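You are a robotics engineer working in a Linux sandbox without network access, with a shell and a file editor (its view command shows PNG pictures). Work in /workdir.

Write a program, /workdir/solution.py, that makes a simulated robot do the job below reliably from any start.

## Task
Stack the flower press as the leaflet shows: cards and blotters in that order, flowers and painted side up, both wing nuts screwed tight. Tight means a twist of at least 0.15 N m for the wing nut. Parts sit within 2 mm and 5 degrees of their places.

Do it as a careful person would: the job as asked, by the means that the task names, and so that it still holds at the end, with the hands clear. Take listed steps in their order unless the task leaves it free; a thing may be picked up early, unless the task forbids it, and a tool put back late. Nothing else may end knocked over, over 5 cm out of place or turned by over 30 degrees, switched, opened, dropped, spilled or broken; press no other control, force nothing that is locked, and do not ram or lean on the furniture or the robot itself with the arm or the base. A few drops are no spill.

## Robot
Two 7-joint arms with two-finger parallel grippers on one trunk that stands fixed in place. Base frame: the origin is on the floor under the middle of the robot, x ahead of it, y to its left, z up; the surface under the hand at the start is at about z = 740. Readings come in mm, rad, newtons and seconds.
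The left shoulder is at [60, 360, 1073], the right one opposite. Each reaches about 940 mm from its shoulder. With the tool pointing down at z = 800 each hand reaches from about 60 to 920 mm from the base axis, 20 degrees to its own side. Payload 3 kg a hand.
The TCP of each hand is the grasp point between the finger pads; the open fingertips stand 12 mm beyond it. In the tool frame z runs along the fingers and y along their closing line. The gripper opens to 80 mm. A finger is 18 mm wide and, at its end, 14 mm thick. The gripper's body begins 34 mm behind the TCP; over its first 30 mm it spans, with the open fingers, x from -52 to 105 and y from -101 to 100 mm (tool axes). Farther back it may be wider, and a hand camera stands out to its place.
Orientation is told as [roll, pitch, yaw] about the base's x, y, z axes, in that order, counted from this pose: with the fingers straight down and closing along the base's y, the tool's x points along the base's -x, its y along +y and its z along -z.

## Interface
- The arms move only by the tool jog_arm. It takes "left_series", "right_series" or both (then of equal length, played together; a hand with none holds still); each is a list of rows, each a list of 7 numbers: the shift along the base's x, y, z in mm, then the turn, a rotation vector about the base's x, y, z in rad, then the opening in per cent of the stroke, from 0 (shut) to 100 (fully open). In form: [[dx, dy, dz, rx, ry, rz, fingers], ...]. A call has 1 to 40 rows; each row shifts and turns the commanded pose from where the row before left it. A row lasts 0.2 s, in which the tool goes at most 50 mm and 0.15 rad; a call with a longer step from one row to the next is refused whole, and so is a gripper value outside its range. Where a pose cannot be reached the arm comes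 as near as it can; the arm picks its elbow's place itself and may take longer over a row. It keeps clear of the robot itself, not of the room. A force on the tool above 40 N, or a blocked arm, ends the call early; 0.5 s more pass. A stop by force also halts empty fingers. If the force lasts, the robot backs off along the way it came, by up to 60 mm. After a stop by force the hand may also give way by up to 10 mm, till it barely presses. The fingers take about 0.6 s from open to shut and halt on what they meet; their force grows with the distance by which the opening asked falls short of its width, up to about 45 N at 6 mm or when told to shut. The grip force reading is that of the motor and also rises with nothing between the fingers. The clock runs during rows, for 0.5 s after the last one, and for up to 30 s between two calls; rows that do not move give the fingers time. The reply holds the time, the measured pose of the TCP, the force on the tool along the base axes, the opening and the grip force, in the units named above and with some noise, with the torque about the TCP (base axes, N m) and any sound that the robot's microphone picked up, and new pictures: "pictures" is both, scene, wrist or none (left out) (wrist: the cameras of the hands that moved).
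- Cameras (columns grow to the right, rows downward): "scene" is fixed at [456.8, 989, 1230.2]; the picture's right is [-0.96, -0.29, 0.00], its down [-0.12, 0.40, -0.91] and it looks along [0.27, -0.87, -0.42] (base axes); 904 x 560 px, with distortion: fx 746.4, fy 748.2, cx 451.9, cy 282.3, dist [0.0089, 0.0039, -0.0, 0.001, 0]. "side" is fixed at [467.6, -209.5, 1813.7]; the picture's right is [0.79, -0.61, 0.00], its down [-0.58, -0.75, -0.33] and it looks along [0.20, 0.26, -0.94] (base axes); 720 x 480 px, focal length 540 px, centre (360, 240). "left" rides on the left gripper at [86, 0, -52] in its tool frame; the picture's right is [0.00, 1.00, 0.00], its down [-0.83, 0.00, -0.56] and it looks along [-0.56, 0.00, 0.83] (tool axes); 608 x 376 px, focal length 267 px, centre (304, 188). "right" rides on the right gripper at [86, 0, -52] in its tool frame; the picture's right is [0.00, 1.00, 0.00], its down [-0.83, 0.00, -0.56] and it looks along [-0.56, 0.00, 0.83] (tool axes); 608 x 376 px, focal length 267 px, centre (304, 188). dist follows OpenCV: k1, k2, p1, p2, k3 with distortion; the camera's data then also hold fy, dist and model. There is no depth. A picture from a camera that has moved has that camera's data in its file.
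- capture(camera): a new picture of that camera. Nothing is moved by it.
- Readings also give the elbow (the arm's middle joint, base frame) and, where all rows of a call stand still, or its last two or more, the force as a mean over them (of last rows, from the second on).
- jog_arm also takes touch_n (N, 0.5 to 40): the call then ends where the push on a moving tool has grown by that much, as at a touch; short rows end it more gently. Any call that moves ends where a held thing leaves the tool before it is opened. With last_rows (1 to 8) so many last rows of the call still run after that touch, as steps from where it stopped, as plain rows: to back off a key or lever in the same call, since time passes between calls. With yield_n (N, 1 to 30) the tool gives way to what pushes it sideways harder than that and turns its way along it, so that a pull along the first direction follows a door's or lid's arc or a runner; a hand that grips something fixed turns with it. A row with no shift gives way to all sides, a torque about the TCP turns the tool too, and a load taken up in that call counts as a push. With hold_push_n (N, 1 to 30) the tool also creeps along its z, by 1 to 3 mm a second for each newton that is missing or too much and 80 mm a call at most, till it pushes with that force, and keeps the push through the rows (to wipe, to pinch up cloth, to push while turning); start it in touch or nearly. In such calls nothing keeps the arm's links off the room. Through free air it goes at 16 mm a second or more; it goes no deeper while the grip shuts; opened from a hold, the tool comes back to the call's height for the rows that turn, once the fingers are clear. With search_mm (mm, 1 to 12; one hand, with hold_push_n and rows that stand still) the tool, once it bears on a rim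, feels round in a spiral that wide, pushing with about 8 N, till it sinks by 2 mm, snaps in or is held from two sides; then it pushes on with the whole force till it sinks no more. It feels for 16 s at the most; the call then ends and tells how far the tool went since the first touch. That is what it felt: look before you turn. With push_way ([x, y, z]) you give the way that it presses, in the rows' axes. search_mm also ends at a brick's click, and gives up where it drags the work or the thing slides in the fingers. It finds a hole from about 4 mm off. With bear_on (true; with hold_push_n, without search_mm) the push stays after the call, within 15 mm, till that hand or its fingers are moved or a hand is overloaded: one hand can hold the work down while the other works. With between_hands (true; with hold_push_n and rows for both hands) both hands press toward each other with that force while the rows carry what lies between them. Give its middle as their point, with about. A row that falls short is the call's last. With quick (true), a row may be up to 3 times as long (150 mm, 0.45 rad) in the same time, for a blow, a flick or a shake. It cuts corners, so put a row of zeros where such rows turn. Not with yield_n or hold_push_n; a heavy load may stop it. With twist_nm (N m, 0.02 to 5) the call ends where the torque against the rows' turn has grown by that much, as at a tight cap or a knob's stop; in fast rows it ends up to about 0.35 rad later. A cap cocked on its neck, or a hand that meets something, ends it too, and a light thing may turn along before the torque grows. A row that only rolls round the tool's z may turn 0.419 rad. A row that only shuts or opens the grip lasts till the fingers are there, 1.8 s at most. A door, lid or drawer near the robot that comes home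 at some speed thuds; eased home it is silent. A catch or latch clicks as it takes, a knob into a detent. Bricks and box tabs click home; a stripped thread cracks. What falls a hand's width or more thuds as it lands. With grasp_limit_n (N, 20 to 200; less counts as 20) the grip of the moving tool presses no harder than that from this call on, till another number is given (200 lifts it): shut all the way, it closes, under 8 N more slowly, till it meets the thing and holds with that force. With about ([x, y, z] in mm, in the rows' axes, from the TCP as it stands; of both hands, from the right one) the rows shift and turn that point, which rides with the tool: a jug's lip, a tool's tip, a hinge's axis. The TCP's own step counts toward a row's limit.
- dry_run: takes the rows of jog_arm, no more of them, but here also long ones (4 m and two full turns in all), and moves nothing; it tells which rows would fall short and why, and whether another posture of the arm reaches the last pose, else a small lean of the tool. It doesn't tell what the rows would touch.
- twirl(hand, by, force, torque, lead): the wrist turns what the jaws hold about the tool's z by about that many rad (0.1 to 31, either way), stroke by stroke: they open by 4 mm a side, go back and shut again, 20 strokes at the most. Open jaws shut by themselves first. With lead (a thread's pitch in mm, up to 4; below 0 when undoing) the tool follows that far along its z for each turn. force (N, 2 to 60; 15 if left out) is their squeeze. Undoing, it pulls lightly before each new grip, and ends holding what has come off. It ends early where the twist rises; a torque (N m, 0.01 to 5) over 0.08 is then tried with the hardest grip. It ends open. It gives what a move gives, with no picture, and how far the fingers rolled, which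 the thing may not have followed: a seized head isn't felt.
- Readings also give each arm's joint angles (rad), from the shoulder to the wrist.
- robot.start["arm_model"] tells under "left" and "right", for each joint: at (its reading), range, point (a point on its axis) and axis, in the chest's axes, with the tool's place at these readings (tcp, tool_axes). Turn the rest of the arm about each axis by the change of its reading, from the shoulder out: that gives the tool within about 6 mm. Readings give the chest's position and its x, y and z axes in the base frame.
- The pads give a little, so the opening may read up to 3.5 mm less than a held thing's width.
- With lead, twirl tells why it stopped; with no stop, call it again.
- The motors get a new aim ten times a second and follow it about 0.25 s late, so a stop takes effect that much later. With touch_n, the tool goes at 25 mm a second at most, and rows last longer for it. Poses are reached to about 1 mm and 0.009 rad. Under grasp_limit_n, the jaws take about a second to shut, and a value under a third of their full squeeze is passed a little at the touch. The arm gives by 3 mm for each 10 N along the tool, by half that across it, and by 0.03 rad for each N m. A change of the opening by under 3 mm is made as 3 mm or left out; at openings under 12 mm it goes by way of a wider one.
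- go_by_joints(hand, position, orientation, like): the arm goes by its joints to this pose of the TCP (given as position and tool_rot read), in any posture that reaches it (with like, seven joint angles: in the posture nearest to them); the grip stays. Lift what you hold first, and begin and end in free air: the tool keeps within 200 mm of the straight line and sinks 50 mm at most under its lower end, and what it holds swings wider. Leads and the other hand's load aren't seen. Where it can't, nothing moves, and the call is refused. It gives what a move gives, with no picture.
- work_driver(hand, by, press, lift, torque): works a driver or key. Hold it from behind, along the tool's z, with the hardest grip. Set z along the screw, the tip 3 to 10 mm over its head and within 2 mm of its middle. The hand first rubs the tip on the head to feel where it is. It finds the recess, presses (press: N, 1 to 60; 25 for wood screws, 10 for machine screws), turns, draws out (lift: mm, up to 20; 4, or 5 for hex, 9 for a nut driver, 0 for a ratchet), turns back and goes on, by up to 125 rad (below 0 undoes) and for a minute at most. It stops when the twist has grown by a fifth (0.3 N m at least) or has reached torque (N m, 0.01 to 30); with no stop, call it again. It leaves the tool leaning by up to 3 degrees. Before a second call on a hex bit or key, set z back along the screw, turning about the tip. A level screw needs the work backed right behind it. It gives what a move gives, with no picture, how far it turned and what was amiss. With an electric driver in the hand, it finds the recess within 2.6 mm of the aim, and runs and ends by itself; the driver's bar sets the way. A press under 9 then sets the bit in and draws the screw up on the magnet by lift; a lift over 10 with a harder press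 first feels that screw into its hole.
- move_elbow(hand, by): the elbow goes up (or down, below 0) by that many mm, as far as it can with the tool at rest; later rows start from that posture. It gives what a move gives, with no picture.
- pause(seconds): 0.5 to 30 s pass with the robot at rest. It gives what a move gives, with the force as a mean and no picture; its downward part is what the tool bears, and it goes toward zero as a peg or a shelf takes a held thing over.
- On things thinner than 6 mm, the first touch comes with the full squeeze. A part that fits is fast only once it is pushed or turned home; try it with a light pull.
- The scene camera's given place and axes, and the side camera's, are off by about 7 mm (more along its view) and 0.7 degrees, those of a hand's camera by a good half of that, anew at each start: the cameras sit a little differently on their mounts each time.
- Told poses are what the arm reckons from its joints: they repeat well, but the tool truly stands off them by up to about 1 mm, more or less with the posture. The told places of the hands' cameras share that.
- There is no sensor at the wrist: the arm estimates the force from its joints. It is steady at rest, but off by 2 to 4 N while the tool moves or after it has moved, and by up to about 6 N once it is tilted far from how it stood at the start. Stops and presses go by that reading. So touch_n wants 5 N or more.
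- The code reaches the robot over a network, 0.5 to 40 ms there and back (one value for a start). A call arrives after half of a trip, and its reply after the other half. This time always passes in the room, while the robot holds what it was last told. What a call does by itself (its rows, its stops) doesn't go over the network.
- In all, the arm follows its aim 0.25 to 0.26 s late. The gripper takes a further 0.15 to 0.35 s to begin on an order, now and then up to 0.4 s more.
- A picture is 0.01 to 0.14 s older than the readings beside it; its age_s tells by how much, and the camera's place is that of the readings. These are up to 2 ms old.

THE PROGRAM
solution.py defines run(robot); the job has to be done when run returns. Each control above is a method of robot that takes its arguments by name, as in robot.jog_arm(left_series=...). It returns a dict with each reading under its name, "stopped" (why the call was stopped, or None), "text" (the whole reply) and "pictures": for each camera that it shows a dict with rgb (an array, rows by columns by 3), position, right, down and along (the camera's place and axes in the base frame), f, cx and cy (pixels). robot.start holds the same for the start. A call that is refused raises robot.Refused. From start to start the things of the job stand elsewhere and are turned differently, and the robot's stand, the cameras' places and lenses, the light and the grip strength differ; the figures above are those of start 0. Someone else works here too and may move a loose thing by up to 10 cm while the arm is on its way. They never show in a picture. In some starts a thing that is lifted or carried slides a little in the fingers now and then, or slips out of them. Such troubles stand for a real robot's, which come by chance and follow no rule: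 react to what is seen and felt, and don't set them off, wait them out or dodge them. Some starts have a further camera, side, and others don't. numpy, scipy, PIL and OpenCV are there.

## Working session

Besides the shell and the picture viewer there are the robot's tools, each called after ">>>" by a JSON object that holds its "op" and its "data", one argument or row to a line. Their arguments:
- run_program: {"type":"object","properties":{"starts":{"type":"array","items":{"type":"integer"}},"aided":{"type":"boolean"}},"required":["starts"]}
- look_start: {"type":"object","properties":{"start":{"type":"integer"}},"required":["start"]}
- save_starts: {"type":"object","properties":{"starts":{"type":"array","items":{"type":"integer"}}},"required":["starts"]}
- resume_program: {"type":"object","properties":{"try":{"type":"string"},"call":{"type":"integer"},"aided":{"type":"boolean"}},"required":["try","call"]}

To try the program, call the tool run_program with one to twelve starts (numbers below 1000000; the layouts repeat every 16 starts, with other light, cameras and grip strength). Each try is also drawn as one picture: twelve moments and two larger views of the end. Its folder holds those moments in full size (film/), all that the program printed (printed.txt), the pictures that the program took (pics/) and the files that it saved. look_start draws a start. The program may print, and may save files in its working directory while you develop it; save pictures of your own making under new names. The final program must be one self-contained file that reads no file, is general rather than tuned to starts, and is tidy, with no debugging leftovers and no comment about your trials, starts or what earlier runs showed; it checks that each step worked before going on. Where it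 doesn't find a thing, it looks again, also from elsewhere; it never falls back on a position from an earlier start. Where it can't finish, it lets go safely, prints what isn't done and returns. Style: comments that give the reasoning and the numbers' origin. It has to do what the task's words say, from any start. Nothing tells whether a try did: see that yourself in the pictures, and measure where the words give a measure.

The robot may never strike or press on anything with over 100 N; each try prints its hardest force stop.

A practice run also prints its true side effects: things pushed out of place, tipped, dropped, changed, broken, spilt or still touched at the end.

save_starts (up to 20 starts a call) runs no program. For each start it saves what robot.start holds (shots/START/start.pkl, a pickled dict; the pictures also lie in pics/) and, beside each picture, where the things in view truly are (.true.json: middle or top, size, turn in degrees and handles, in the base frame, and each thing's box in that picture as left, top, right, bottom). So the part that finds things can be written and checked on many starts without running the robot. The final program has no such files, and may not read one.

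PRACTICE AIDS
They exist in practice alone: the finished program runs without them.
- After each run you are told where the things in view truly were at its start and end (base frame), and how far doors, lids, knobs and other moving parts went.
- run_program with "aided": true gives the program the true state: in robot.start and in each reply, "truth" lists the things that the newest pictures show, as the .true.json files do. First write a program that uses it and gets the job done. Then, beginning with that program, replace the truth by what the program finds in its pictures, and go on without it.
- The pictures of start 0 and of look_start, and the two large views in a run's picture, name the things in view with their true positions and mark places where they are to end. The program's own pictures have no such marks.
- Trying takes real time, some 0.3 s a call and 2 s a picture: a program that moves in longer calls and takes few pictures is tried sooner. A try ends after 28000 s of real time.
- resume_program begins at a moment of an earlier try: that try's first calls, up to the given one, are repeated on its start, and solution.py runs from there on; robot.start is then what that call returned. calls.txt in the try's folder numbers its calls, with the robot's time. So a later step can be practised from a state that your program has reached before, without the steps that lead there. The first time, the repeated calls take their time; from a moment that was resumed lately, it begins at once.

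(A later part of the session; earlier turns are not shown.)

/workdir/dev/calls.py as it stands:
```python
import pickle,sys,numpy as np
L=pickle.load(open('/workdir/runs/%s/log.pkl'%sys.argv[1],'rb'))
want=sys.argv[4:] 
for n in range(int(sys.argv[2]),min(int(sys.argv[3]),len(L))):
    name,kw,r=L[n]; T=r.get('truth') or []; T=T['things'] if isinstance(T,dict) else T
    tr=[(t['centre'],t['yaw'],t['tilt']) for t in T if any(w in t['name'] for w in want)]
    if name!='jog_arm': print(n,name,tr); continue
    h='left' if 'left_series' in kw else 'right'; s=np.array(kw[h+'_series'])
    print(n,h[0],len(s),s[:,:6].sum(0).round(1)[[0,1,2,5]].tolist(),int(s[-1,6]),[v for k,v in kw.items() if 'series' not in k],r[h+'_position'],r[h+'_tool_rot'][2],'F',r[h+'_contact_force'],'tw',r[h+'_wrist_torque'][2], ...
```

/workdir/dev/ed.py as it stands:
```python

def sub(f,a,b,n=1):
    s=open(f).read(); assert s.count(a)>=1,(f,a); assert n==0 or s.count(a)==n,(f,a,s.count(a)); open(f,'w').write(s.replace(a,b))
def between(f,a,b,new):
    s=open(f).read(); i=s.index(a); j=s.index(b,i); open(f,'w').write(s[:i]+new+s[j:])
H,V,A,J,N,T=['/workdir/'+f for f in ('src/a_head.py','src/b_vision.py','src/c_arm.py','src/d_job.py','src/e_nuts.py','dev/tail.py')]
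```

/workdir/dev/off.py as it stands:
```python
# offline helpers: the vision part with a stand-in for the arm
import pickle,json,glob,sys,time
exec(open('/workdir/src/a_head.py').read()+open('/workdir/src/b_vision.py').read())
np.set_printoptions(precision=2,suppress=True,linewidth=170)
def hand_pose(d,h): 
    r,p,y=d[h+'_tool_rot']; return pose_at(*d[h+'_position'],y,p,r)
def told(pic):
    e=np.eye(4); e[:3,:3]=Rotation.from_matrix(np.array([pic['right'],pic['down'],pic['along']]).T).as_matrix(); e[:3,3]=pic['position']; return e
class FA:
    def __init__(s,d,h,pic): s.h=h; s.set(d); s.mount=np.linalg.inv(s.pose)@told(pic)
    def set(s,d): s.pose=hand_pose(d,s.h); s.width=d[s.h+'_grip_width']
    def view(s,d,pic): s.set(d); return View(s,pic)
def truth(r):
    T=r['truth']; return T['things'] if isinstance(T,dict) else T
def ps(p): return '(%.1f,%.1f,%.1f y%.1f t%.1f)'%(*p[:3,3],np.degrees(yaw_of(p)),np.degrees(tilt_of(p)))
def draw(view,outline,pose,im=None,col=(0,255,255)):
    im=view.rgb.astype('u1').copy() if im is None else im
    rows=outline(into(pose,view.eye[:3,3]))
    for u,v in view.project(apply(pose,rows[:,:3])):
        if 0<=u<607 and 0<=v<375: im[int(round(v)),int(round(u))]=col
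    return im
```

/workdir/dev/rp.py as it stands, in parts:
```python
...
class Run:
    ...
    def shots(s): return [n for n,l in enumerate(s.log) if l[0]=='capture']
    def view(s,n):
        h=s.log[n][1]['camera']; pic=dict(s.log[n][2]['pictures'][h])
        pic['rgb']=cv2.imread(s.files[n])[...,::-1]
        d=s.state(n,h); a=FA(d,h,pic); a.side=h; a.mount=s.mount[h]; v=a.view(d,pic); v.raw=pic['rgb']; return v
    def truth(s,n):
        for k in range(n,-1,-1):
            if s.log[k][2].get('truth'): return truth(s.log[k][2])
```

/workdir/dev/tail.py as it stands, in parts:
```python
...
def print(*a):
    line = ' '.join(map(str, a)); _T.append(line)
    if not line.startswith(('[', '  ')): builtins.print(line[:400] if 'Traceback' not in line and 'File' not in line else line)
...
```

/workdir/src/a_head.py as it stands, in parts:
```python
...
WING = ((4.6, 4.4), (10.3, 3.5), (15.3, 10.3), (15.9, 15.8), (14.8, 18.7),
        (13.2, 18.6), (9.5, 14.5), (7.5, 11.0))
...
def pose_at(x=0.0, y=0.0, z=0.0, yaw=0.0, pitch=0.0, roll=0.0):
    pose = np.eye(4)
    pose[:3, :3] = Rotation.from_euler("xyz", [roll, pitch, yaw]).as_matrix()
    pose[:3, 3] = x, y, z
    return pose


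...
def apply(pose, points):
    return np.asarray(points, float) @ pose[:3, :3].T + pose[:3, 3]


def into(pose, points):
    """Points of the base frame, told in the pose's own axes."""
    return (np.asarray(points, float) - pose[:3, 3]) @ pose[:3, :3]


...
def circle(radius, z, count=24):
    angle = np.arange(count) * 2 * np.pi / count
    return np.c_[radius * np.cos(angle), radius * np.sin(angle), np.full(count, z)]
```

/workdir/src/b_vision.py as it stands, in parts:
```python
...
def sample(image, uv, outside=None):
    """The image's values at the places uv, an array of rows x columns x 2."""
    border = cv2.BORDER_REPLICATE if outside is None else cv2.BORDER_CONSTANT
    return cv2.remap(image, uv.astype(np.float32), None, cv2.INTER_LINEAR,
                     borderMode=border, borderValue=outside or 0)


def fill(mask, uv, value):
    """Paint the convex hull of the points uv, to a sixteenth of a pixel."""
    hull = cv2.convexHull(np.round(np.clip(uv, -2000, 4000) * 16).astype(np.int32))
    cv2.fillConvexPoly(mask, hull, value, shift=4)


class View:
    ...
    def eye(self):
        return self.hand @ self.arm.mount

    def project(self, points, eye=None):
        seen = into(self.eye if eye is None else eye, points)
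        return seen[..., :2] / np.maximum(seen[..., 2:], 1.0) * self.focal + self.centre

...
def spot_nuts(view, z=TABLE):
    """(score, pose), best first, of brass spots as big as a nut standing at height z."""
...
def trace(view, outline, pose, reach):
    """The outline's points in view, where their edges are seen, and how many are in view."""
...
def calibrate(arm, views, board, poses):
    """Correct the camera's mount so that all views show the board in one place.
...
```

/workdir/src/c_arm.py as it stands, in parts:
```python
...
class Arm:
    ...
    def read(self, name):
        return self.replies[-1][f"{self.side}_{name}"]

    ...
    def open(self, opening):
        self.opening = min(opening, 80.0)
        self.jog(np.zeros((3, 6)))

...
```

>>> {"op": "run_program", "data": {
  "starts": [16,18,25],
  "aided": true
}}

```text
start 16: the program ran to its end; ended at 369 s after 259 calls; force stops 0; side effects: none; picture: runs/027_start16/film.png
truly, at the start (base frame, mm): press base middle [632.0, 134.0, 768.0], turned -67.0 degrees; press card middle [595.0, 379.0, 756.0], turned -79.0 degrees; pansy blotter middle [713.0, -140.0, 755.0], turned -84.0 degrees; press card middle [679.0, 398.0, 756.0], turned -78.0 degrees; fern blotter middle [541.0, -152.0, 755.0], turned -85.0 degrees; press card middle [763.0, 417.0, 756.0], turned -77.0 degrees; daisy blotter middle [627.0, -146.0, 755.0], turned -87.0 degrees; press card middle [847.0, 435.0, 756.0], turned -76.0 degrees; top board middle [799.0, -133.0, 759.0], turned -86.0 degrees; wing nut middle [737.0, 40.0, 750.0], turned 9.0 degrees; wing nut middle [788.0, 106.0, 750.0], turned -30.0 degrees; drying rest middle [670.0, -143.0, 747.0], turned -86.0 degrees; drying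 rest middle [721.0, 407.0, 747.0], turned -77.0 degrees
truly, at the end (base frame, mm): press base middle [631.0, 134.0, 768.0], turned -67.0 degrees; press card middle [631.0, 197.0, 754.0], turned -89.0 degrees; pansy blotter middle [713.0, -140.0, 755.0], turned -84.0 degrees; press card middle [679.0, 397.0, 756.0], turned -78.0 degrees; fern blotter middle [541.0, -152.0, 755.0], turned -85.0 degrees; press card middle [763.0, 417.0, 756.0], turned -77.0 degrees; daisy blotter middle [627.0, -146.0, 755.0], turned -87.0 degrees; press card middle [847.0, 435.0, 756.0], turned -76.0 degrees; top board middle [799.0, -133.0, 759.0], turned -86.0 degrees; wing nut middle [737.0, 40.0, 750.0], turned 9.0 degrees; wing nut middle [788.0, 106.0, 750.0], turned -30.0 degrees; drying rest middle [721.0, 407.0, 747.0], turned -77.0 degrees
DROP 50 card f0.79 ([623.0, 189.0, 777.0], -72.0, 62, 'off press', [54.0, -13.0])
Trying again to lay the card: it slipped out of the fingers.
Trying again to lay the card: the card doesn't lie flat on the stack.
Trying again to lay the card: the press is not to be seen.
Trying again to lay the card: the press is not to be seen.
Trying again to lay the card: the press is not to be seen.
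Trying again to lay the card: the press is not to be seen.
Trying again to lay the card: the press is not to be seen.
Stopped: could not lay the card.  Not done: card, pansy blotter, card, fern blotter, card, daisy blotter, card, top board, wing nut, wing nut.
END t=369 calls=260

start 18: the program ran to its end; ended at 173 s after 111 calls; force stops 0; side effects: none; picture: runs/027_start18/film.png
truly, at the start (base frame, mm): press base middle [707.0, 98.0, 768.0], turned 11.0 degrees; press card middle [516.0, 374.0, 756.0], turned -85.0 degrees; pansy blotter middle [689.0, -137.0, 755.0], turned -100.0 degrees; press card middle [602.0, 384.0, 756.0], turned -84.0 degrees; fern blotter middle [520.0, -103.0, 755.0], turned -101.0 degrees; press card middle [687.0, 394.0, 756.0], turned -83.0 degrees; daisy blotter middle [605.0, -120.0, 755.0], turned -103.0 degrees; press card middle [773.0, 404.0, 756.0], turned -82.0 degrees; top board middle [773.0, -154.0, 759.0], turned -102.0 degrees; wing nut middle [662.0, 237.0, 750.0], turned 176.0 degrees; wing nut middle [539.0, 154.0, 750.0], turned 93.0 degrees; drying rest middle [647.0, -129.0, 747.0], turned -102.0 degrees; drying rest middle [645.0, 389.0, 747.0], turned -83.0 degrees
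truly, at the end (base frame, mm): press base middle [678.0, 78.0, 768.0], turned 11.0 degrees; press card middle [543.0, 323.0, 756.0], turned -73.0 degrees; pansy blotter middle [689.0, -137.0, 755.0], turned -100.0 degrees; press card middle [598.0, 382.0, 756.0], turned -83.0 degrees; fern blotter middle [520.0, -103.0, 755.0], turned -101.0 degrees; press card middle [687.0, 394.0, 756.0], turned -83.0 degrees; daisy blotter middle [605.0, -120.0, 755.0], turned -103.0 degrees; press card middle [773.0, 404.0, 756.0], turned -82.0 degrees; top board middle [773.0, -154.0, 759.0], turned -102.0 degrees; wing nut middle [662.0, 237.0, 750.0], turned 176.0 degrees; wing nut middle [539.0, 154.0, 750.0], turned 93.0 degrees; drying rest middle [645.0, 389.0, 747.0], turned -83.0 degrees
DROP 65 card f0.19 ([546.0, 323.0, 757.0], -69.0, 7, 'off press', [-83.0, 265.0])
Trying again to lay the card: it slipped out of the fingers.
Trying again to lay the card: the fingers missed the card.
Trying again to lay the card: the fingers missed the card.
Trying again to lay the card: the fingers missed the card.
Trying again to lay the card: the fingers missed the card.
Trying again to lay the card: the fingers missed the card.
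Trying again to lay the card: the fingers missed the card.
Stopped: could not lay the card.  Not done: card, pansy blotter, card, fern blotter, card, daisy blotter, card, top board, wing nut, wing nut.
END t=173 calls=112

start 25: the program ran to its end; ended at 1159 s after 726 calls; force stops 1, the hardest at 44 N; side effects: none; picture: runs/027_start25/film.png
truly, at the start (base frame, mm): press base middle [644.0, 153.0, 768.0], turned 20.0 degrees; press card middle [529.0, 371.0, 756.0], turned -96.0 degrees; pansy blotter middle [699.0, -153.0, 755.0], turned -86.0 degrees; press card middle [615.0, 365.0, 756.0], turned -95.0 degrees; fern blotter middle [527.0, -160.0, 755.0], turned -86.0 degrees; press card middle [700.0, 358.0, 756.0], turned -94.0 degrees; daisy blotter middle [613.0, -156.0, 755.0], turned -88.0 degrees; press card middle [786.0, 352.0, 756.0], turned -93.0 degrees; top board middle [785.0, -149.0, 759.0], turned -87.0 degrees; wing nut middle [791.0, 120.0, 750.0], turned 180.0 degrees; wing nut middle [654.0, -18.0, 750.0], turned -128.0 degrees; drying rest middle [656.0, -155.0, 747.0], turned -87.0 degrees; drying rest middle [657.0, 362.0, 747.0], turned -94.0 degrees
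truly, at the end (base frame, mm): press base middle [618.0, 160.0, 768.0], turned 14.0 degrees; press card middle [618.0, 159.0, 754.0], turned 14.0 degrees; pansy blotter middle [618.0, 159.0, 757.0], turned -166.0 degrees; press card middle [619.0, 159.0, 761.0], turned 14.0 degrees; fern blotter middle [618.0, 159.0, 764.0], turned -166.0 degrees; press card middle [618.0, 159.0, 767.0], turned 14.0 degrees; daisy blotter middle [617.0, 160.0, 771.0], turned -166.0 degrees; press card middle [618.0, 160.0, 774.0], turned 14.0 degrees; top board middle [617.0, 160.0, 781.0], turned -166.0 degrees; wing nut middle [697.0, 179.0, 802.0], turned 69.0 degrees; wing nut middle [637.0, 40.0, 746.0], turned -112.0 degrees; drying rest middle [657.0, 362.0, 747.0], turned -94.0 degrees
DROP 69 card f0.29 ([555.0, 308.0, 758.0], -65.0, 4, 'off press', [-10.0, 178.0])
Trying again to lay the card: it slipped out of the fingers.
DROP 117 pansy blotter f0.42 ([669.0, -17.0, 759.0], -119.0, 21, 'off press', [-13.0, -166.0])
Trying again to lay the pansy blotter: it slipped out of the fingers.
DROP 165 card f0.70 ([628.0, 213.0, 754.0], -1.0, 11, 'off press', [27.0, 64.0])
Trying again to lay the card: it slipped out of the fingers.
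DROP 217 fern blotter f0.67 ([592.0, 34.0, 753.0], -135.0, 10, 'off press', [-68.0, -92.0])
Trying again to lay the fern blotter: it slipped out of the fingers.
DROP 266 card f0.29 ([682.0, 299.0, 756.0], -64.0, 1, 'off press', [105.0, 128.0])
Trying again to lay the card: it slipped out of the fingers.
DROP 314 daisy blotter f0.32 ([617.0, -74.0, 758.0], -107.0, 5, 'off press', [-81.0, -201.0])
Trying again to lay the daisy blotter: it slipped out of the fingers.
DROP 363 card f0.98 ([625.0, 143.0, 775.0], 20.0, 0, 'off press', [-1.0, -0.0])
Trying again to lay the card: it slipped out of the fingers.
DROP 381 top board f0.35 ([730.0, -46.0, 755.0], -114.0, 5, 'off press', [35.0, -213.0])
Trying again to lay the top board: it slipped out of the fingers.
DROP 438 nut f0.88 ([755.0, 170.0, 750.0], 34.0, 0, 'off press', [133.0, -18.0])
Trying again to screw a wing nut on: it slipped out of the fingers.
Trying again to screw a wing nut on: the nut is not where it was.
DROP 530 nut f0.73 ([602.0, 79.0, 746.0], -133.0, 109, 'off press', [-43.0, -53.0])
Trying again to screw a wing nut on: it slipped out of the fingers.
Trying again to screw a wing nut on: the right arm can't get there.
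Trying again to screw a wing nut on: the fingers missed the nut.
Trying again to screw a wing nut on: the fingers missed the nut.
Trying again to screw a wing nut on: the fingers missed the nut.
Trying again to screw a wing nut on: the fingers missed the nut.
Trying again to screw a wing nut on: the nut doesn't go on the bolt.
Stopped: could not screw a wing nut on.  Not done: wing nut.
END t=1159 calls=727
```

```bash
cd /workdir/dev && cut -c1-130 ../runs/027_start16/trace.txt | sed -n 8,40p; python3 calls.py 027_start16 50 85 "press card" | cut -c1-190; cut -c1-130 ../runs/027_start18/trace.txt | sed -n 14,30p; python3 - <<'EOF'
from rp import *
a=Run('027_start16'); b=Run('027_start18')
def hand(r,lo,k): return [n for n in r.shots() if n>lo and r.log[n][1]['camera']!='scene'][:k]
print(hand(a,50,8),hand(b,65,3))
ims=[a.view(n).raw for n in hand(a,50,6)]+[b.view(n).raw for n in hand(b,65,2)]
cv2.imwrite('/tmp/a.png',np.vstack([np.hstack(ims[i:i+2]) for i in range(0,len(ims),2)])[...,::-1])
EOF
```

```text
[37 t69] STEP lay the card
[39 t72] measure_stack left base (631.7,134.3,752.0 y-67.6 t0.0)
[41 t74] measure_board card (595.1,379.0,757.6 y-79.1 t0.2)
DROP 50 card f0.79 ([623.0, 189.0, 777.0], -72.0, 62, 'off press', [54.0, -13.0])
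Trying again to lay the card: it slipped out of the fingers.
[54 t93] measure_board card None
[58 t100] measure_board card None
[60 t103] measure_board card (678.8,397.6,758.4 y-78.1 t0.4)
[62 t105] measure_board card (678.9,397.7,758.0 y-78.1 t0.3)
[64 t108] measure_stack left base None
[68 t113] measure_stack left base None
[72 t119] measure_stack left base None
[76 t125] measure_stack left base None
[80 t131] measure_stack left base (631.0,134.9,752.0 y-67.5 t0.0)
[82 t132] measure_stack left base (631.0,134.3,752.0 y-67.3 t0.0)
[84 t135] measure_board card (678.8,398.0,758.0 y-78.1 t0.3)
[90 t145] measure_held (7.4,-0.1,-3.1 y-0.0 t0.3) was (7.0,0.0,-3.2 y0.1 t0.2)
[101 t158] measure_stack left card None
Trying again to lay the card: the card doesn't lie flat on the stack.
[104 t161] measure_stack left card None
[106 t162] measure_board card (630.9,134.1,760.1 y-66.9 t0.1)
[117 t180] measure_stack left base None
[121 t186] measure_stack left base None
[123 t188] measure_stack left base None
[127 t194] measure_stack left base None
[129 t196] measure_stack left base None
[133 t202] measure_stack left base None
[135 t204] measure_stack left base None
[139 t211] measure_stack left base None
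[141 t213] measure_stack left base None
Trying again to lay the card: the press is not to be seen.
[144 t216] measure_board card (678.3,396.9,758.0 y-78.5 t0.0)
[146 t219] measure_stack left base None
50 capture [([623.0, 189.0, 777.0], -72.0, 62), ([679.0, 398.0, 756.0], -78.0, 0), ([763.0, 417.0, 756.0], -77.0, 0), ([847.0, 435.0, 756.0], -76.0, 0)]
51 l 3 [0.0, 0.0, 0.0, 0.0] 17 [] [621.2, 194.6, 821.6] -1.229 F [0.5, -0.4, -1.6] tw 0.02 w 14.0  ([623, 189, 777], -72, 62), ([679, 398, 756], -78, 0), ([763, 417, 756], -77, 0), ([847, 43
52 l 2 [0.0, 0.0, 13.4, 0.0] 17 [] [621.2, 195.4, 835.0] -1.229 F [0.9, 0.3, -1.2] tw 0.04 w 14.0  ([623, 189, 777], -72, 62), ([679, 398, 756], -78, 0), ([763, 417, 756], -77, 0), ([847, 43
53 l 2 [-0.2, -0.2, 0.0, 0.0] 85 [] [621.5, 194.6, 834.8] -1.223 F [0.9, 0.2, -1.6] tw -0.11 w 68.3  ([623, 189, 777], -72, 62), ([679, 398, 756], -78, 0), ([763, 417, 756], -77, 0), ([847, 
54 capture [([623.0, 189.0, 777.0], -72.0, 62), ([679.0, 398.0, 756.0], -78.0, 0), ([763.0, 417.0, 756.0], -77.0, 0), ([847.0, 435.0, 756.0], -76.0, 0)]
55 l 10 [-68.0, -6.4, 165.2, 1.2] 100 [] [552.8, 188.9, 1000.4] -0.004 F [1.7, -0.5, -1.1] tw -0.1 w 80.1  ([623, 189, 777], -72, 62), ([679, 398, 756], -78, 0), ([763, 417, 756], -77, 0), (
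56 capture [([623.0, 189.0, 777.0], -72.0, 62), ([679.0, 398.0, 756.0], -78.0, 0), ([763.0, 417.0, 756.0], -77.0, 0), ([847.0, 435.0, 756.0], -76.0, 0)]
57 l 10 [58.0, -48.8, -165.4, -1.2] 85 [] [610.3, 139.8, 835.2] -1.201 F [0.0, 0.4, -1.1] tw 0.1 w 67.5  ([623, 189, 777], -72, 62), ([679, 398, 756], -78, 0), ([763, 417, 756], -77, 0), ([8
58 capture [([623.0, 189.0, 777.0], -72.0, 62), ([679.0, 398.0, 756.0], -78.0, 0), ([763.0, 417.0, 756.0], -77.0, 0), ([847.0, 435.0, 756.0], -76.0, 0)]
59 l 8 [61.6, 258.6, -0.2, -0.2] 85 [] [671.9, 398.3, 834.9] -1.363 F [1.4, -0.8, -0.5] tw 0.05 w 67.5  ([623, 189, 777], -72, 62), ([679, 398, 756], -78, 0), ([763, 417, 756], -77, 0), ([84
60 capture [([623.0, 189.0, 777.0], -72.0, 62), ([679.0, 398.0, 756.0], -78.0, 0), ([763.0, 417.0, 756.0], -77.0, 0), ([847.0, 435.0, 756.0], -76.0, 0)]
61 l 2 [5.4, 6.5, 0.1, 0.0] 85 [] [677.3, 404.8, 834.9] -1.363 F [0.5, -1.1, -0.4] tw -0.11 w 67.5  ([623, 189, 777], -72, 62), ([679, 398, 756], -78, 0), ([763, 417, 756], -77, 0), ([847, 4
62 capture [([623.0, 189.0, 777.0], -72.0, 62), ([679.0, 398.0, 756.0], -78.0, 0), ([763.0, 417.0, 756.0], -77.0, 0), ([847.0, 435.0, 756.0], -76.0, 0)]
63 l 8 [-48.4, -263.7, 0.1, 0.2] 92 [] [629.3, 140.1, 835.1] -1.18 F [0.5, -0.3, -1.6] tw -0.1 w 73.6  ([623, 189, 777], -72, 62), ([679, 398, 756], -78, 0), ([763, 417, 756], -77, 0), ([847
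64 capture [([623.0, 189.0, 777.0], -72.0, 62), ([679.0, 398.0, 756.0], -78.0, 0), ([763.0, 417.0, 756.0], -77.0, 0), ([847.0, 435.0, 756.0], -76.0, 0)]
65 l 10 [-67.6, -5.8, 164.9, 1.2] 100 [] [561.7, 135.8, 999.5] 0.003 F [2.5, -1.2, -0.5] tw 0.12 w 79.5  ([623, 189, 777], -72, 62), ([679, 398, 756], -78, 0), ([763, 417, 756], -77, 0), ([8
66 capture [([623.0, 189.0, 777.0], -72.0, 62), ([679.0, 398.0, 756.0], -78.0, 0), ([763.0, 417.0, 756.0], -77.0, 0), ([847.0, 435.0, 756.0], -76.0, 0)]
67 l 10 [66.3, 4.4, -164.5, -1.2] 92 [] [628.7, 140.2, 835.0] -1.204 F [0.3, -1.4, -1.7] tw 0.07 w 73.6  ([623, 189, 777], -72, 62), ([679, 398, 756], -78, 0), ([763, 417, 756], -77, 0), ([8
68 capture [([623.0, 189.0, 777.0], -72.0, 62), ([679.0, 398.0, 756.0], -78.0, 0), ([763.0, 417.0, 756.0], -77.0, 0), ([847.0, 435.0, 756.0], -76.0, 0)]
69 l 10 [-128.7, 159.8, 165.0, 1.2] 100 [] [499.6, 300.3, 999.7] 0.0 F [1.5, 0.4, -1.4] tw -0.04 w 79.5  ([623, 189, 777], -72, 62), ([679, 398, 756], -78, 0), ([763, 417, 756], -77, 0), ([8
70 capture [([623.0, 189.0, 777.0], -72.0, 62), ([679.0, 398.0, 756.0], -78.0, 0), ([763.0, 417.0, 756.0], -77.0, 0), ([847.0, 435.0, 756.0], -76.0, 0)]
71 l 10 [126.8, -156.4, -164.7, -1.2] 92 [] [626.4, 143.7, 834.7] -1.21 F [-0.1, 0.4, -0.4] tw -0.11 w 73.6  ([623, 189, 777], -72, 62), ([679, 398, 756], -78, 0), ([763, 417, 756], -77, 0),
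72 capture [([623.0, 189.0, 777.0], -72.0, 62), ([679.0, 398.0, 756.0], -78.0, 0), ([763.0, 417.0, 756.0], -77.0, 0), ([847.0, 435.0, 756.0], -76.0, 0)]
73 l 10 [-26.4, -93.7, 165.3, 1.2] 100 [] [599.8, 50.3, 1001.2] 0.0 F [0.4, -0.3, -1.4] tw -0.03 w 79.5  ([623, 189, 777], -72, 62), ([679, 398, 756], -78, 0), ([763, 417, 756], -77, 0), ([8
74 capture [([623.0, 189.0, 777.0], -72.0, 62), ([679.0, 398.0, 756.0], -78.0, 0), ([763.0, 417.0, 756.0], -77.0, 0), ([847.0, 435.0, 756.0], -76.0, 0)]
75 l 10 [30.6, 89.6, -166.2, -1.2] 92 [] [630.9, 140.2, 834.0] -1.201 F [0.6, -0.4, -0.7] tw 0.06 w 73.6  ([623, 189, 777], -72, 62), ([679, 398, 756], -78, 0), ([763, 417, 756], -77, 0), ([
76 capture [([623.0, 189.0, 777.0], -72.0, 62), ([679.0, 398.0, 756.0], -78.0, 0), ([763.0, 417.0, 756.0], -77.0, 0), ([847.0, 435.0, 756.0], -76.0, 0)]
77 l 11 [-130.9, -340.2, 166.0, 1.2] 100 [] [500.2, -200.4, 1000.4] 0.0 F [0.7, 0.0, -0.6] tw -0.04 w 79.5  ([623, 189, 777], -72, 62), ([679, 398, 756], -78, 0), ([763, 417, 756], -77, 0), 
78 capture [([623.0, 189.0, 777.0], -72.0, 62), ([679.0, 398.0, 756.0], -78.0, 0), ([763.0, 417.0, 756.0], -77.0, 0), ([847.0, 435.0, 756.0], -76.0, 0)]
79 l 10 [123.2, 336.3, -165.4, -1.2] 92 [] [622.7, 136.9, 834.8] -1.211 F [1.2, 0.7, 0.8] tw -0.18 w 73.6  ([623, 189, 777], -72, 62), ([679, 398, 756], -78, 0), ([763, 417, 756], -77, 0), (
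80 capture [([623.0, 189.0, 777.0], -72.0, 62), ([679.0, 398.0, 756.0], -78.0, 0), ([763.0, 417.0, 756.0], -77.0, 0), ([847.0, 435.0, 756.0], -76.0, 0)]
81 l 2 [5.5, 4.8, 0.2, 0.0] 92 [] [628.9, 140.9, 834.8] -1.178 F [-0.2, 0.1, -0.4] tw -0.09 w 73.6  ([623, 189, 777], -72, 62), ([679, 398, 756], -78, 0), ([763, 417, 756], -77, 0), ([847, 4
82 capture [([623.0, 189.0, 777.0], -72.0, 62), ([679.0, 398.0, 756.0], -78.0, 0), ([763.0, 417.0, 756.0], -77.0, 0), ([847.0, 435.0, 756.0], -76.0, 0)]
83 l 8 [48.5, 264.0, 0.2, -0.2] 85 [] [676.9, 405.9, 834.5] -1.356 F [-0.2, 0.0, -1.7] tw 0.01 w 67.5  ([623, 189, 777], -72, 62), ([679, 398, 756], -78, 0), ([763, 417, 756], -77, 0), ([847
84 capture [([623.0, 189.0, 777.0], -72.0, 62), ([679.0, 398.0, 756.0], -78.0, 0), ([763.0, 417.0, 756.0], -77.0, 0), ([847.0, 435.0, 756.0], -76.0, 0)]
DROP 65 card f0.19 ([546.0, 323.0, 757.0], -69.0, 7, 'off press', [-83.0, 265.0])
Trying again to lay the card: it slipped out of the fingers.
[69 t108] measure_board card (545.1,323.4,758.1 y-69.5 t6.8)
Trying again to lay the card: the fingers missed the card.
[76 t118] measure_board card (544.7,323.5,758.0 y-69.8 t6.8)
Trying again to lay the card: the fingers missed the card.
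[83 t129] measure_board card (544.2,323.3,758.1 y-70.6 t6.6)
Trying again to lay the card: the fingers missed the card.
[90 t140] measure_board card (543.4,323.5,758.4 y-71.7 t5.5)
Trying again to lay the card: the fingers missed the card.
[98 t152] measure_board card (543.0,322.9,758.2 y-72.4 t5.7)
Trying again to lay the card: the fingers missed the card.
[105 t162] measure_board card (543.2,323.3,758.4 y-72.4 t5.6)
Trying again to lay the card: the fingers missed the card.
Stopped: could not lay the card.  Not done: card, pansy blotter, card, fern blotter, card, daisy blotter, card, top board, wing nu
END t=173 calls=112
[54, 56, 58, 60, 62, 64, 66, 68] [69, 76, 83]
```

View /tmp/a.png

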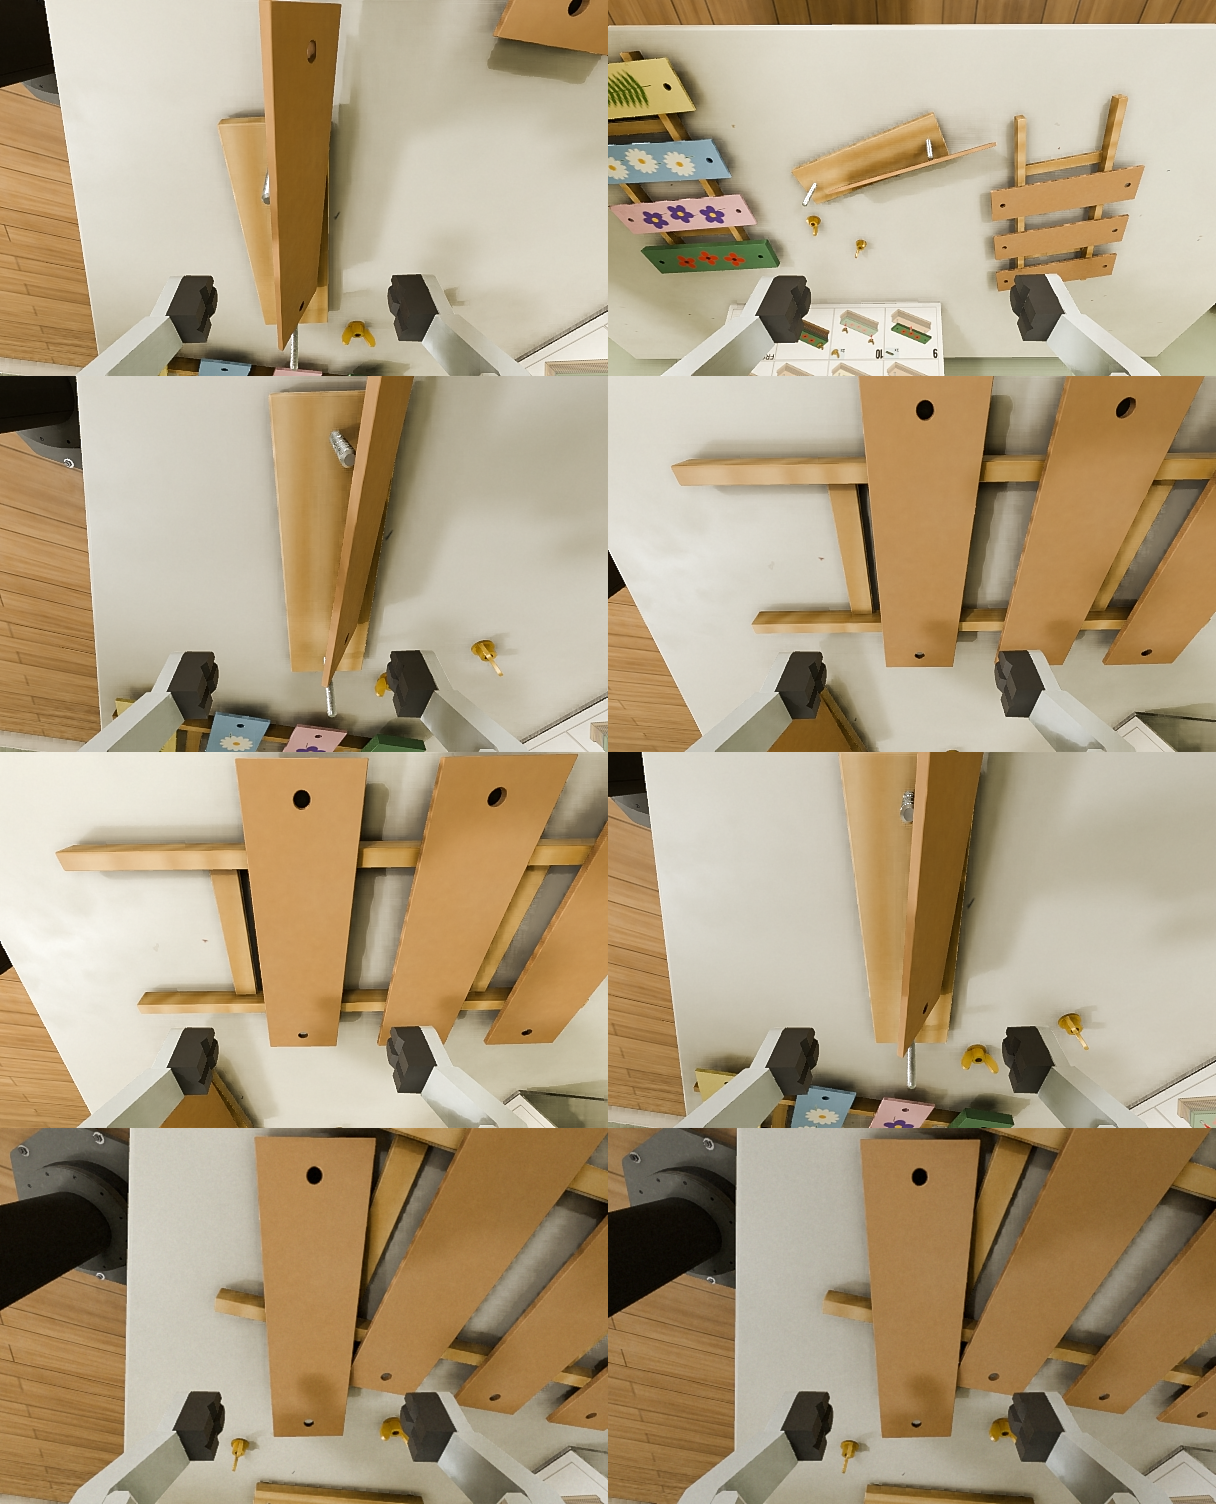

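```bash
cd /workdir && cat > /tmp/e.py <<'EOF'
exec(open('/workdir/dev/ed.py').read())
between(V,'NUT_PIECES = [','def calibrate(','''# A nut as convex pieces: flange, boss and wings.  On its side it rests on the
# flange and the boss, 109 degrees over; its pose then has the wings toward -x.
STANDING = [np.r_[circle(8.8, 0.0), circle(8.8, 2.5)], np.r_[circle(5.9, 2.0), circle(5.9, 11.0)]]
STANDING += [np.array([(side * r, y, z) for r, z in WING for y in (-1.5, 1.5)]) for side in (1, -1)]
FALLEN = [apply(pose_at(8, 0, 9.1, pitch=np.radians(-109)) @ pose_at(yaw=np.pi / 2), piece) for piece in STANDING]


def fit_nut(view, shape, guess, yaws=(0.0,)):
    """The pose near guess, turned by about one of yaws, whose silhouette covers the brass best.

    Also gives the overlap of the two over their union, about 0.8 for a true fit.
    """
    middle = apply(guess, (0, 0, 9))
    half = int(34 * view.focal / max(into(view.eye, middle)[2], 60))
    corner = np.round(view.project(middle)) - half
    window = np.dstack(np.meshgrid(*[np.arange(2 * half)] * 2)) + corner
    seen = sample(view.clear, window, outside=0.0)
    # Brass is redder than all but wood, and mostly yellower than that; where it
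    # shines it is pale, but brighter than the table.
    red, yellow, bright = np.moveaxis(sample(view.tone, window), 2, 0)
    shine = np.interp(bright - max(np.percentile(bright, 75), -0.1), (0.08, 0.18), (0, 1))
    brass = (np.maximum(np.interp(red, (0.08, 0.22, 0.8, 1.1), (0, 1, 1, 0)), shine)
             * np.interp(yellow, (0.9, 1.4), (0.8, 1)) * seen)

    def overlap(pose):
        mask = np.zeros((6 * half, 6 * half), np.uint8)  # drawn three times as fine
        for piece in shape:
            fill(mask, (view.project(apply(pose, piece)) - corner) * 3 + 1, 255)
        drawn = cv2.resize(mask, seen.shape, interpolation=cv2.INTER_AREA) / 255 * seen
        near = cv2.dilate(drawn, np.ones((half // 8 * 2 + 1,) * 2))  # within 4 mm
        return np.minimum(drawn, brass).sum() / (np.maximum(drawn, brass * near).sum() + 1e-6)

    # A drawn silhouette changes in jumps, so trial steps serve better than slopes.
    def polish(pose):
        best = overlap(pose)
        for size in (2.5, 1.2, 0.6, 0.3, 0.15):
            for _ in range(6):
                before = best
                for x, y, yaw in np.r_[np.eye(3), -np.eye(3)] * size:
                    trial = pose @ pose_at(x, y, yaw=yaw / 12)
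                    score = overlap(trial)
                    if score > best:
                        pose, best = trial, score
                if best == before:
                    break
        return pose, best

    starts = sorted((guess @ pose_at(yaw=yaw) for yaw in yaws), key=overlap)
    return max(map(polish, starts[-len(starts) // 4:]), key=lambda fit: fit[1])


def measure_nut(view, guess, shape=STANDING):
    """The pose of a nut near guess, whichever way its wings point, and the overlap."""
    return fit_nut(view, shape, guess, np.radians(np.arange(0, 180 if shape is STANDING else 360, 15)))


''')
EOF
python3 /tmp/e.py; cd dev; cat > t_lying.py <<'EOF'
from rp import *
for d in sorted(sum([glob.glob('/workdir/runs/%s*/trace.txt'%a) for a in sys.argv[1:]],[])):
    name=d.split('/')[-2]; r=Run(name)
    ns=sorted({int(l.split()[0][1:]) for l in open(d) if 'measure_nut' in l and ',740.0' in l})
    if name.startswith('026'): ns.append(r.shots()[-1])
    for n in ns:
        if n not in r.files or r.log[n][1]['camera']=='scene': continue
        v=r.view(n)
        for _,g in spot_nuts(v):
            T=[t for t in r.truth(n) if 'nut' in t['name'] and np.hypot(*(np.array(t['centre'][:2])-g[:2,3]))<14 and t['centre'][2]<760]
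            if not T: continue
            t=time.time(); a,qa=measure_nut(v,g); b,qb=measure_nut(v,g,FALLEN)
            print(name,n,T[0]['centre'][:2],T[0]['yaw'],T[0]['tilt'],'up %.2f'%qa,ps(a),'lie %.2f'%qb,ps(b),'%.1fs'%(time.time()-t))
EOF
python3 t_lying.py 017 020 021 024 026 027 | sed 's/,740.0//g; s/ t0.0//g; s/\.0\([],]\| \)/\1/g' | awk '{print}' | cut -c1-130
```

```text
017_start19 233 [692, 39] 98 0 up 0.82 (692.8,39.2 y97.4) lie 0.68 (694.3,39.7 y-174.1) 0.1s
017_start19 366 [530, 159] -83 0 up 0.78 (529.9,158.8 y97.4) lie 0.63 (531.7,159.4 y-171.1) 0.1s
017_start21 269 [840, 57] -98 0 up 0.79 (839.6,57.9 y83.6) lie 0.75 (841.5,58.7 y161.4) 0.1s
017_start21 269 [718, 176] 120 0 up 0.74 (718,176.2 y120.7) lie 0.59 (719.4,178 y-145.5) 0.1s
017_start21 274 [840, 57] -98 0 up 0.76 (839.9,57.5 y81.9) lie 0.72 (841.7,57.8 y159.6) 0.1s
017_start21 274 [718, 176] 120 0 up 0.74 (718.2,175.8 y121.4) lie 0.59 (719.6,177.2 y-144.0) 0.1s
017_start21 279 [840, 57] -98 0 up 0.77 (839.6,58 y80.9) lie 0.73 (841.3,58.3 y161.7) 0.1s
017_start21 279 [718, 176] 120 0 up 0.75 (717.9,176.1 y121.6) lie 0.60 (719.3,177.4 y-144.1) 0.1s
017_start21 296 [762, 177] 130 0 up 0.78 (762.7,177.2 y132.9) lie 0.61 (763.4,178.7 y-140.7) 0.1s
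017_start21 296 [840, 57] -98 0 up 0.75 (840.1,57.6 y82.6) lie 0.70 (841.8,58.2 y161.8) 0.1s
017_start21 313 [840, 57] -98 0 up 0.76 (840,57.7 y84.0) lie 0.70 (842.1,58.3 y161.0) 0.1s
017_start21 313 [762, 177] 127 0 up 0.76 (762.9,177.7 y129.3) lie 0.61 (764,179.2 y-146.4) 0.1s
017_start21 427 [840, 57] -98 0 up 0.78 (839.8,57.8 y80.9) lie 0.77 (841.6,57.5 y174.7) 0.1s
017_start21 445 [779, 102] -98 0 up 0.81 (779.8,102.8 y80.9) lie 0.74 (781.5,102.4 y175.7) 0.1s
017_start23 240 [728, 72] -61 0 up 0.78 (727.8,71 y120.5) lie 0.58 (730.4,73.4 y174.5) 0.1s
017_start23 240 [764, 182] 42 0 up 0.79 (763.4,182.6 y38.9) lie 0.61 (764.3,180.4 y137.7) 0.1s
017_start23 257 [728, 72] -61 0 up 0.81 (727.9,71.5 y117.5) lie 0.61 (730.6,74 y171.4) 0.2s
017_start23 257 [764, 242] 42 0 up 0.79 (763.8,242.5 y40.7) lie 0.61 (764.6,241.1 y140.9) 0.1s
017_start23 386 [728, 72] -61 0 up 0.82 (727.3,71.9 y120.0) lie 0.68 (728.7,73.1 y-148.8) 0.1s
017_start4 284 [662, -11] 54 0 up 0.82 (662.5,-10.6 y55.5) lie 0.80 (664.1,-11.6 y141.5) 0.1s
017_start4 284 [573, 117] -22 0 up 0.78 (573.8,117.3 y-23.2) lie 0.60 (574.6,120.1 y-140.5) 0.1s
017_start4 302 [662, -11] 54 0 up 0.79 (661.6,-10.6 y52.9) lie 0.62 (662.8,-12.2 y142.8) 0.1s
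017_start4 320 [781, 139] 54 0 up 0.78 (781.2,139.9 y53.2) lie 0.63 (782.2,138.2 y150.5) 0.1s
017_start4 447 [573, -33] -9 0 up 0.83 (572.7,-32.7 y170.7) lie 0.58 (572.6,-35.8 y112.6) 0.1s
020_start14 218 [778, 97] -70 0 up 0.85 (778,96.5 y111.7) lie 0.74 (779.2,97.6 y-160.5) 0.1s
020_start14 236 [748, 82] -70 0 up 0.84 (748.2,81.7 y110.7) lie 0.73 (749.5,82.8 y-163.3) 0.1s
020_start14 391 [548, -16] -92 0 up 0.85 (547.5,-16.1 y88.4) lie 0.78 (549.1,-16.1 y180.0) 0.1s
020_start14 402 [494, -4] -90 0 up 0.86 (493.5,-4.1 y90.2) lie 0.66 (495.4,-4.5 y-177.3) 0.1s
020_start15 265 [836, 126] 58 0 up 0.83 (837.4,124.6 y57.9) lie 0.64 (834.9,125.3 y-137.3) 0.1s
020_start15 265 [581, 22] 34 0 up 0.82 (580.9,21.4 y34.5) lie 0.61 (581.5,19.4 y137.0) 0.1s
020_start15 282 [836, 126] 58 0 up 0.79 (838.3,125 y55.9) lie 0.65 (835.9,125.3 y-153.8) 0.1s
020_start15 282 [582, 68] 34 0 up 0.78 (582.6,67.4 y32.9) lie 0.58 (582.8,65.1 y135.5) 0.1s
020_start15 427 [836, 126] 58 0 up 0.83 (837.2,125.4 y55.2) lie 0.71 (837.9,123.4 y156.2) 0.1s
020_start15 446 [837, 126] 42 0 up 0.82 (837.9,125.4 y39.6) lie 0.65 (838.8,123.4 y146.2) 0.1s
020_start15 465 [837, 127] 43 0 up 0.83 (838.1,125.9 y41.0) lie 0.66 (837.9,124.5 y143.6) 0.1s
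020_start15 484 [837, 127] 43 0 up 0.84 (837.9,126.6 y41.9) lie 0.68 (838.5,124.1 y147.1) 0.1s
020_start15 503 [837, 127] 44 0 up 0.81 (836.7,126.4 y44.6) lie 0.66 (836.9,124.5 y147.7) 0.1s
020_start15 522 [837, 128] 45 0 up 0.81 (836.6,127 y43.9) lie 0.65 (837.3,125.1 y147.1) 0.1s
020_start15 541 [836, 128] 45 0 up 0.81 (835.7,127.6 y44.6) lie 0.65 (836.2,126.1 y147.1) 0.1s
020_start8 221 [614, 221] -68 0 up 0.77 (614,221.5 y113.8) lie 0.66 (615.5,222.2 y-158.6) 0.1s
020_start8 221 [821, 149] 150 0 up 0.62 (822,147.8 y-23.9) lie 0.49 (818.1,152.2 y-106.4) 0.1s
020_start8 378 [821, 149] 150 0 up 0.72 (820.8,148 y151.6) lie 0.55 (821.3,150 y-135.5) 0.2s
020_start8 395 [791, 149] 150 0 up 0.75 (791.6,148.2 y-27.5) lie 0.56 (790,145.3 y98.2) 0.1s
021_start10 254 [547, -54] 97 0 up 0.83 (547.7,-54.4 y96.6) lie 0.76 (549.2,-54.4 y-172.8) 0.1s
021_start10 254 [627, -91] -64 0 up 0.83 (627.8,-90.7 y116.9) lie 0.73 (629.4,-89.4 y-167.7) 0.1s
021_start10 461 [627, -91] -64 0 up 0.81 (627.4,-90.9 y115.7) lie 0.72 (628.7,-89.9 y-159.0) 0.1s
021_start11 225 [672, 75] -146 0 up 0.72 (672.6,76.5 y31.5) lie 0.54 (673,74 y135.0) 0.1s
021_start11 420 [614, 48] -51 0 up 0.82 (614.4,49.2 y130.2) lie 0.65 (615.2,50.9 y-145.9) 0.1s
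021_start12 274 [652, 345] -54 0 up 0.79 (652.3,345.9 y128.3) lie 0.63 (653.4,347.3 y-146.2) 0.2s
021_start12 421 [893, 97] -33 0 up 0.74 (892.6,97.9 y150.2) lie 0.58 (893.5,100.9 y-146.9) 0.1s
021_start12 441 [684, 7] -33 0 up 0.80 (683.2,7.1 y149.5) lie 0.60 (683.5,9.6 y-131.9) 0.2s
021_start15 259 [836, 126] 58 0 up 0.84 (837.9,126.5 y55.0) lie 0.65 (838.2,126.7 y-158.1) 0.1s
021_start15 259 [581, 22] 34 0 up 0.83 (580.9,21.3 y34.5) lie 0.62 (581.2,19 y130.5) 0.2s
021_start15 278 [836, 126] 58 0 up 0.81 (837.4,126 y55.0) lie 0.64 (836.2,126.5 y-150.7) 0.1s
021_start15 278 [596, 51] 33 0 up 0.81 (596.3,50.5 y32.0) lie 0.60 (596.5,48.1 y136.2) 0.1s
021_start15 457 [836, 126] 58 0 up 0.83 (837,125.1 y56.9) lie 0.71 (837.9,123.7 y157.9) 0.1s
021_start15 474 [656, 126] 42 0 up 0.79 (656.7,125.3 y40.7) lie 0.61 (657.4,123.2 y136.9) 0.1s
024_start16 231 [788, 106] -30 0 up 0.79 (788.2,105.6 y152.3) lie 0.59 (788.5,107.5 y-131.9) 0.2s
024_start16 231 [737, 40] 9 0 up 0.78 (736.4,39.3 y7.2) lie 0.61 (735.6,37.7 y105.2) 0.2s
024_start16 380 [737, 40] 9 0 up 0.79 (736.4,39.7 y6.2) lie 0.57 (736.8,36.9 y128.9) 0.2s
024_start17 216 [659, -126] 10 0 up 0.82 (660.2,-125.5 y9.5) lie 0.76 (660.5,-126.7 y100.4) 0.1s
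024_start17 216 [734, -1] -102 0 up 0.85 (735.2,-0.9 y77.1) lie 0.75 (736.6,-1.2 y168.6) 0.1s
024_start17 382 [659, -126] 10 0 up 0.78 (660.1,-125.6 y10.5) lie 0.57 (659.4,-128.7 y125.1) 0.1s
024_start17 391 [738, -66] -2 0 up 0.79 (738.4,-65.4 y0.4) lie 0.60 (738.1,-69.1 y132.1) 0.1s
024_start18 235 [662, 237] 176 0 up 0.78 (660.8,237.6 y-4.6) lie 0.56 (660.3,240.4 y-119.5) 0.1s
024_start18 375 [539, 154] 93 0 up 0.82 (538.5,154.8 y93.8) lie 0.71 (540.1,154.8 y-174.1) 0.1s
024_start22 238 [693, 159] -120 0 up 0.85 (692.1,158.5 y60.0) lie 0.76 (693.6,157.9 y141.4) 0.2s
024_start22 238 [702, 295] -141 0 up 0.82 (702,295.2 y38.2) lie 0.63 (702.6,293.1 y136.7) 0.2s
024_start22 376 [693, 159] -120 0 up 0.83 (692.5,158.6 y59.5) lie 0.69 (693.7,157.1 y154.8) 0.2s
024_start25 239 [791, 120] 180 0 up 0.82 (790.8,120 y0.0) lie 0.58 (789.8,116.5 y124.4) 0.2s
024_start25 392 [654, -18] -128 0 up 0.80 (654.4,-17.9 y49.8) lie 0.64 (655.3,-19.4 y146.2) 0.2s
024_start29 240 [729, -68] 101 0 up 0.82 (729.2,-67.7 y101.4) lie 0.71 (731.2,-66.5 y178.6) 0.2s
024_start29 240 [693, 13] -117 0 up 0.82 (693.1,13.1 y61.4) lie 0.71 (694.4,12.1 y157.4) 0.2s
024_start29 375 [729, -68] 101 0 up 0.77 (730,-69.4 y101.9) lie 0.67 (731.8,-68.9 y-166.2) 0.2s
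024_start29 395 [655, -35] 106 0 up 0.82 (656,-36.7 y107.7) lie 0.73 (657.6,-35.8 y-169.5) 0.2sTraceback (most recent call last):
  File "/workdir/dev/t_lying.py", line 3, in <module>
    name=d.split('/')[-2]; r=Run(name)
                             ~~~^^^^^^
  File "/workdir/dev/rp.py", line 9, in __init__
    d=s.log[0][2]; s.mount[h]=np.linalg.inv(hand_pose(d,h))@told(d['pictures'][h])
                                                                 ~~~~~~~~~~~~~^^^
KeyError: 'left'
```

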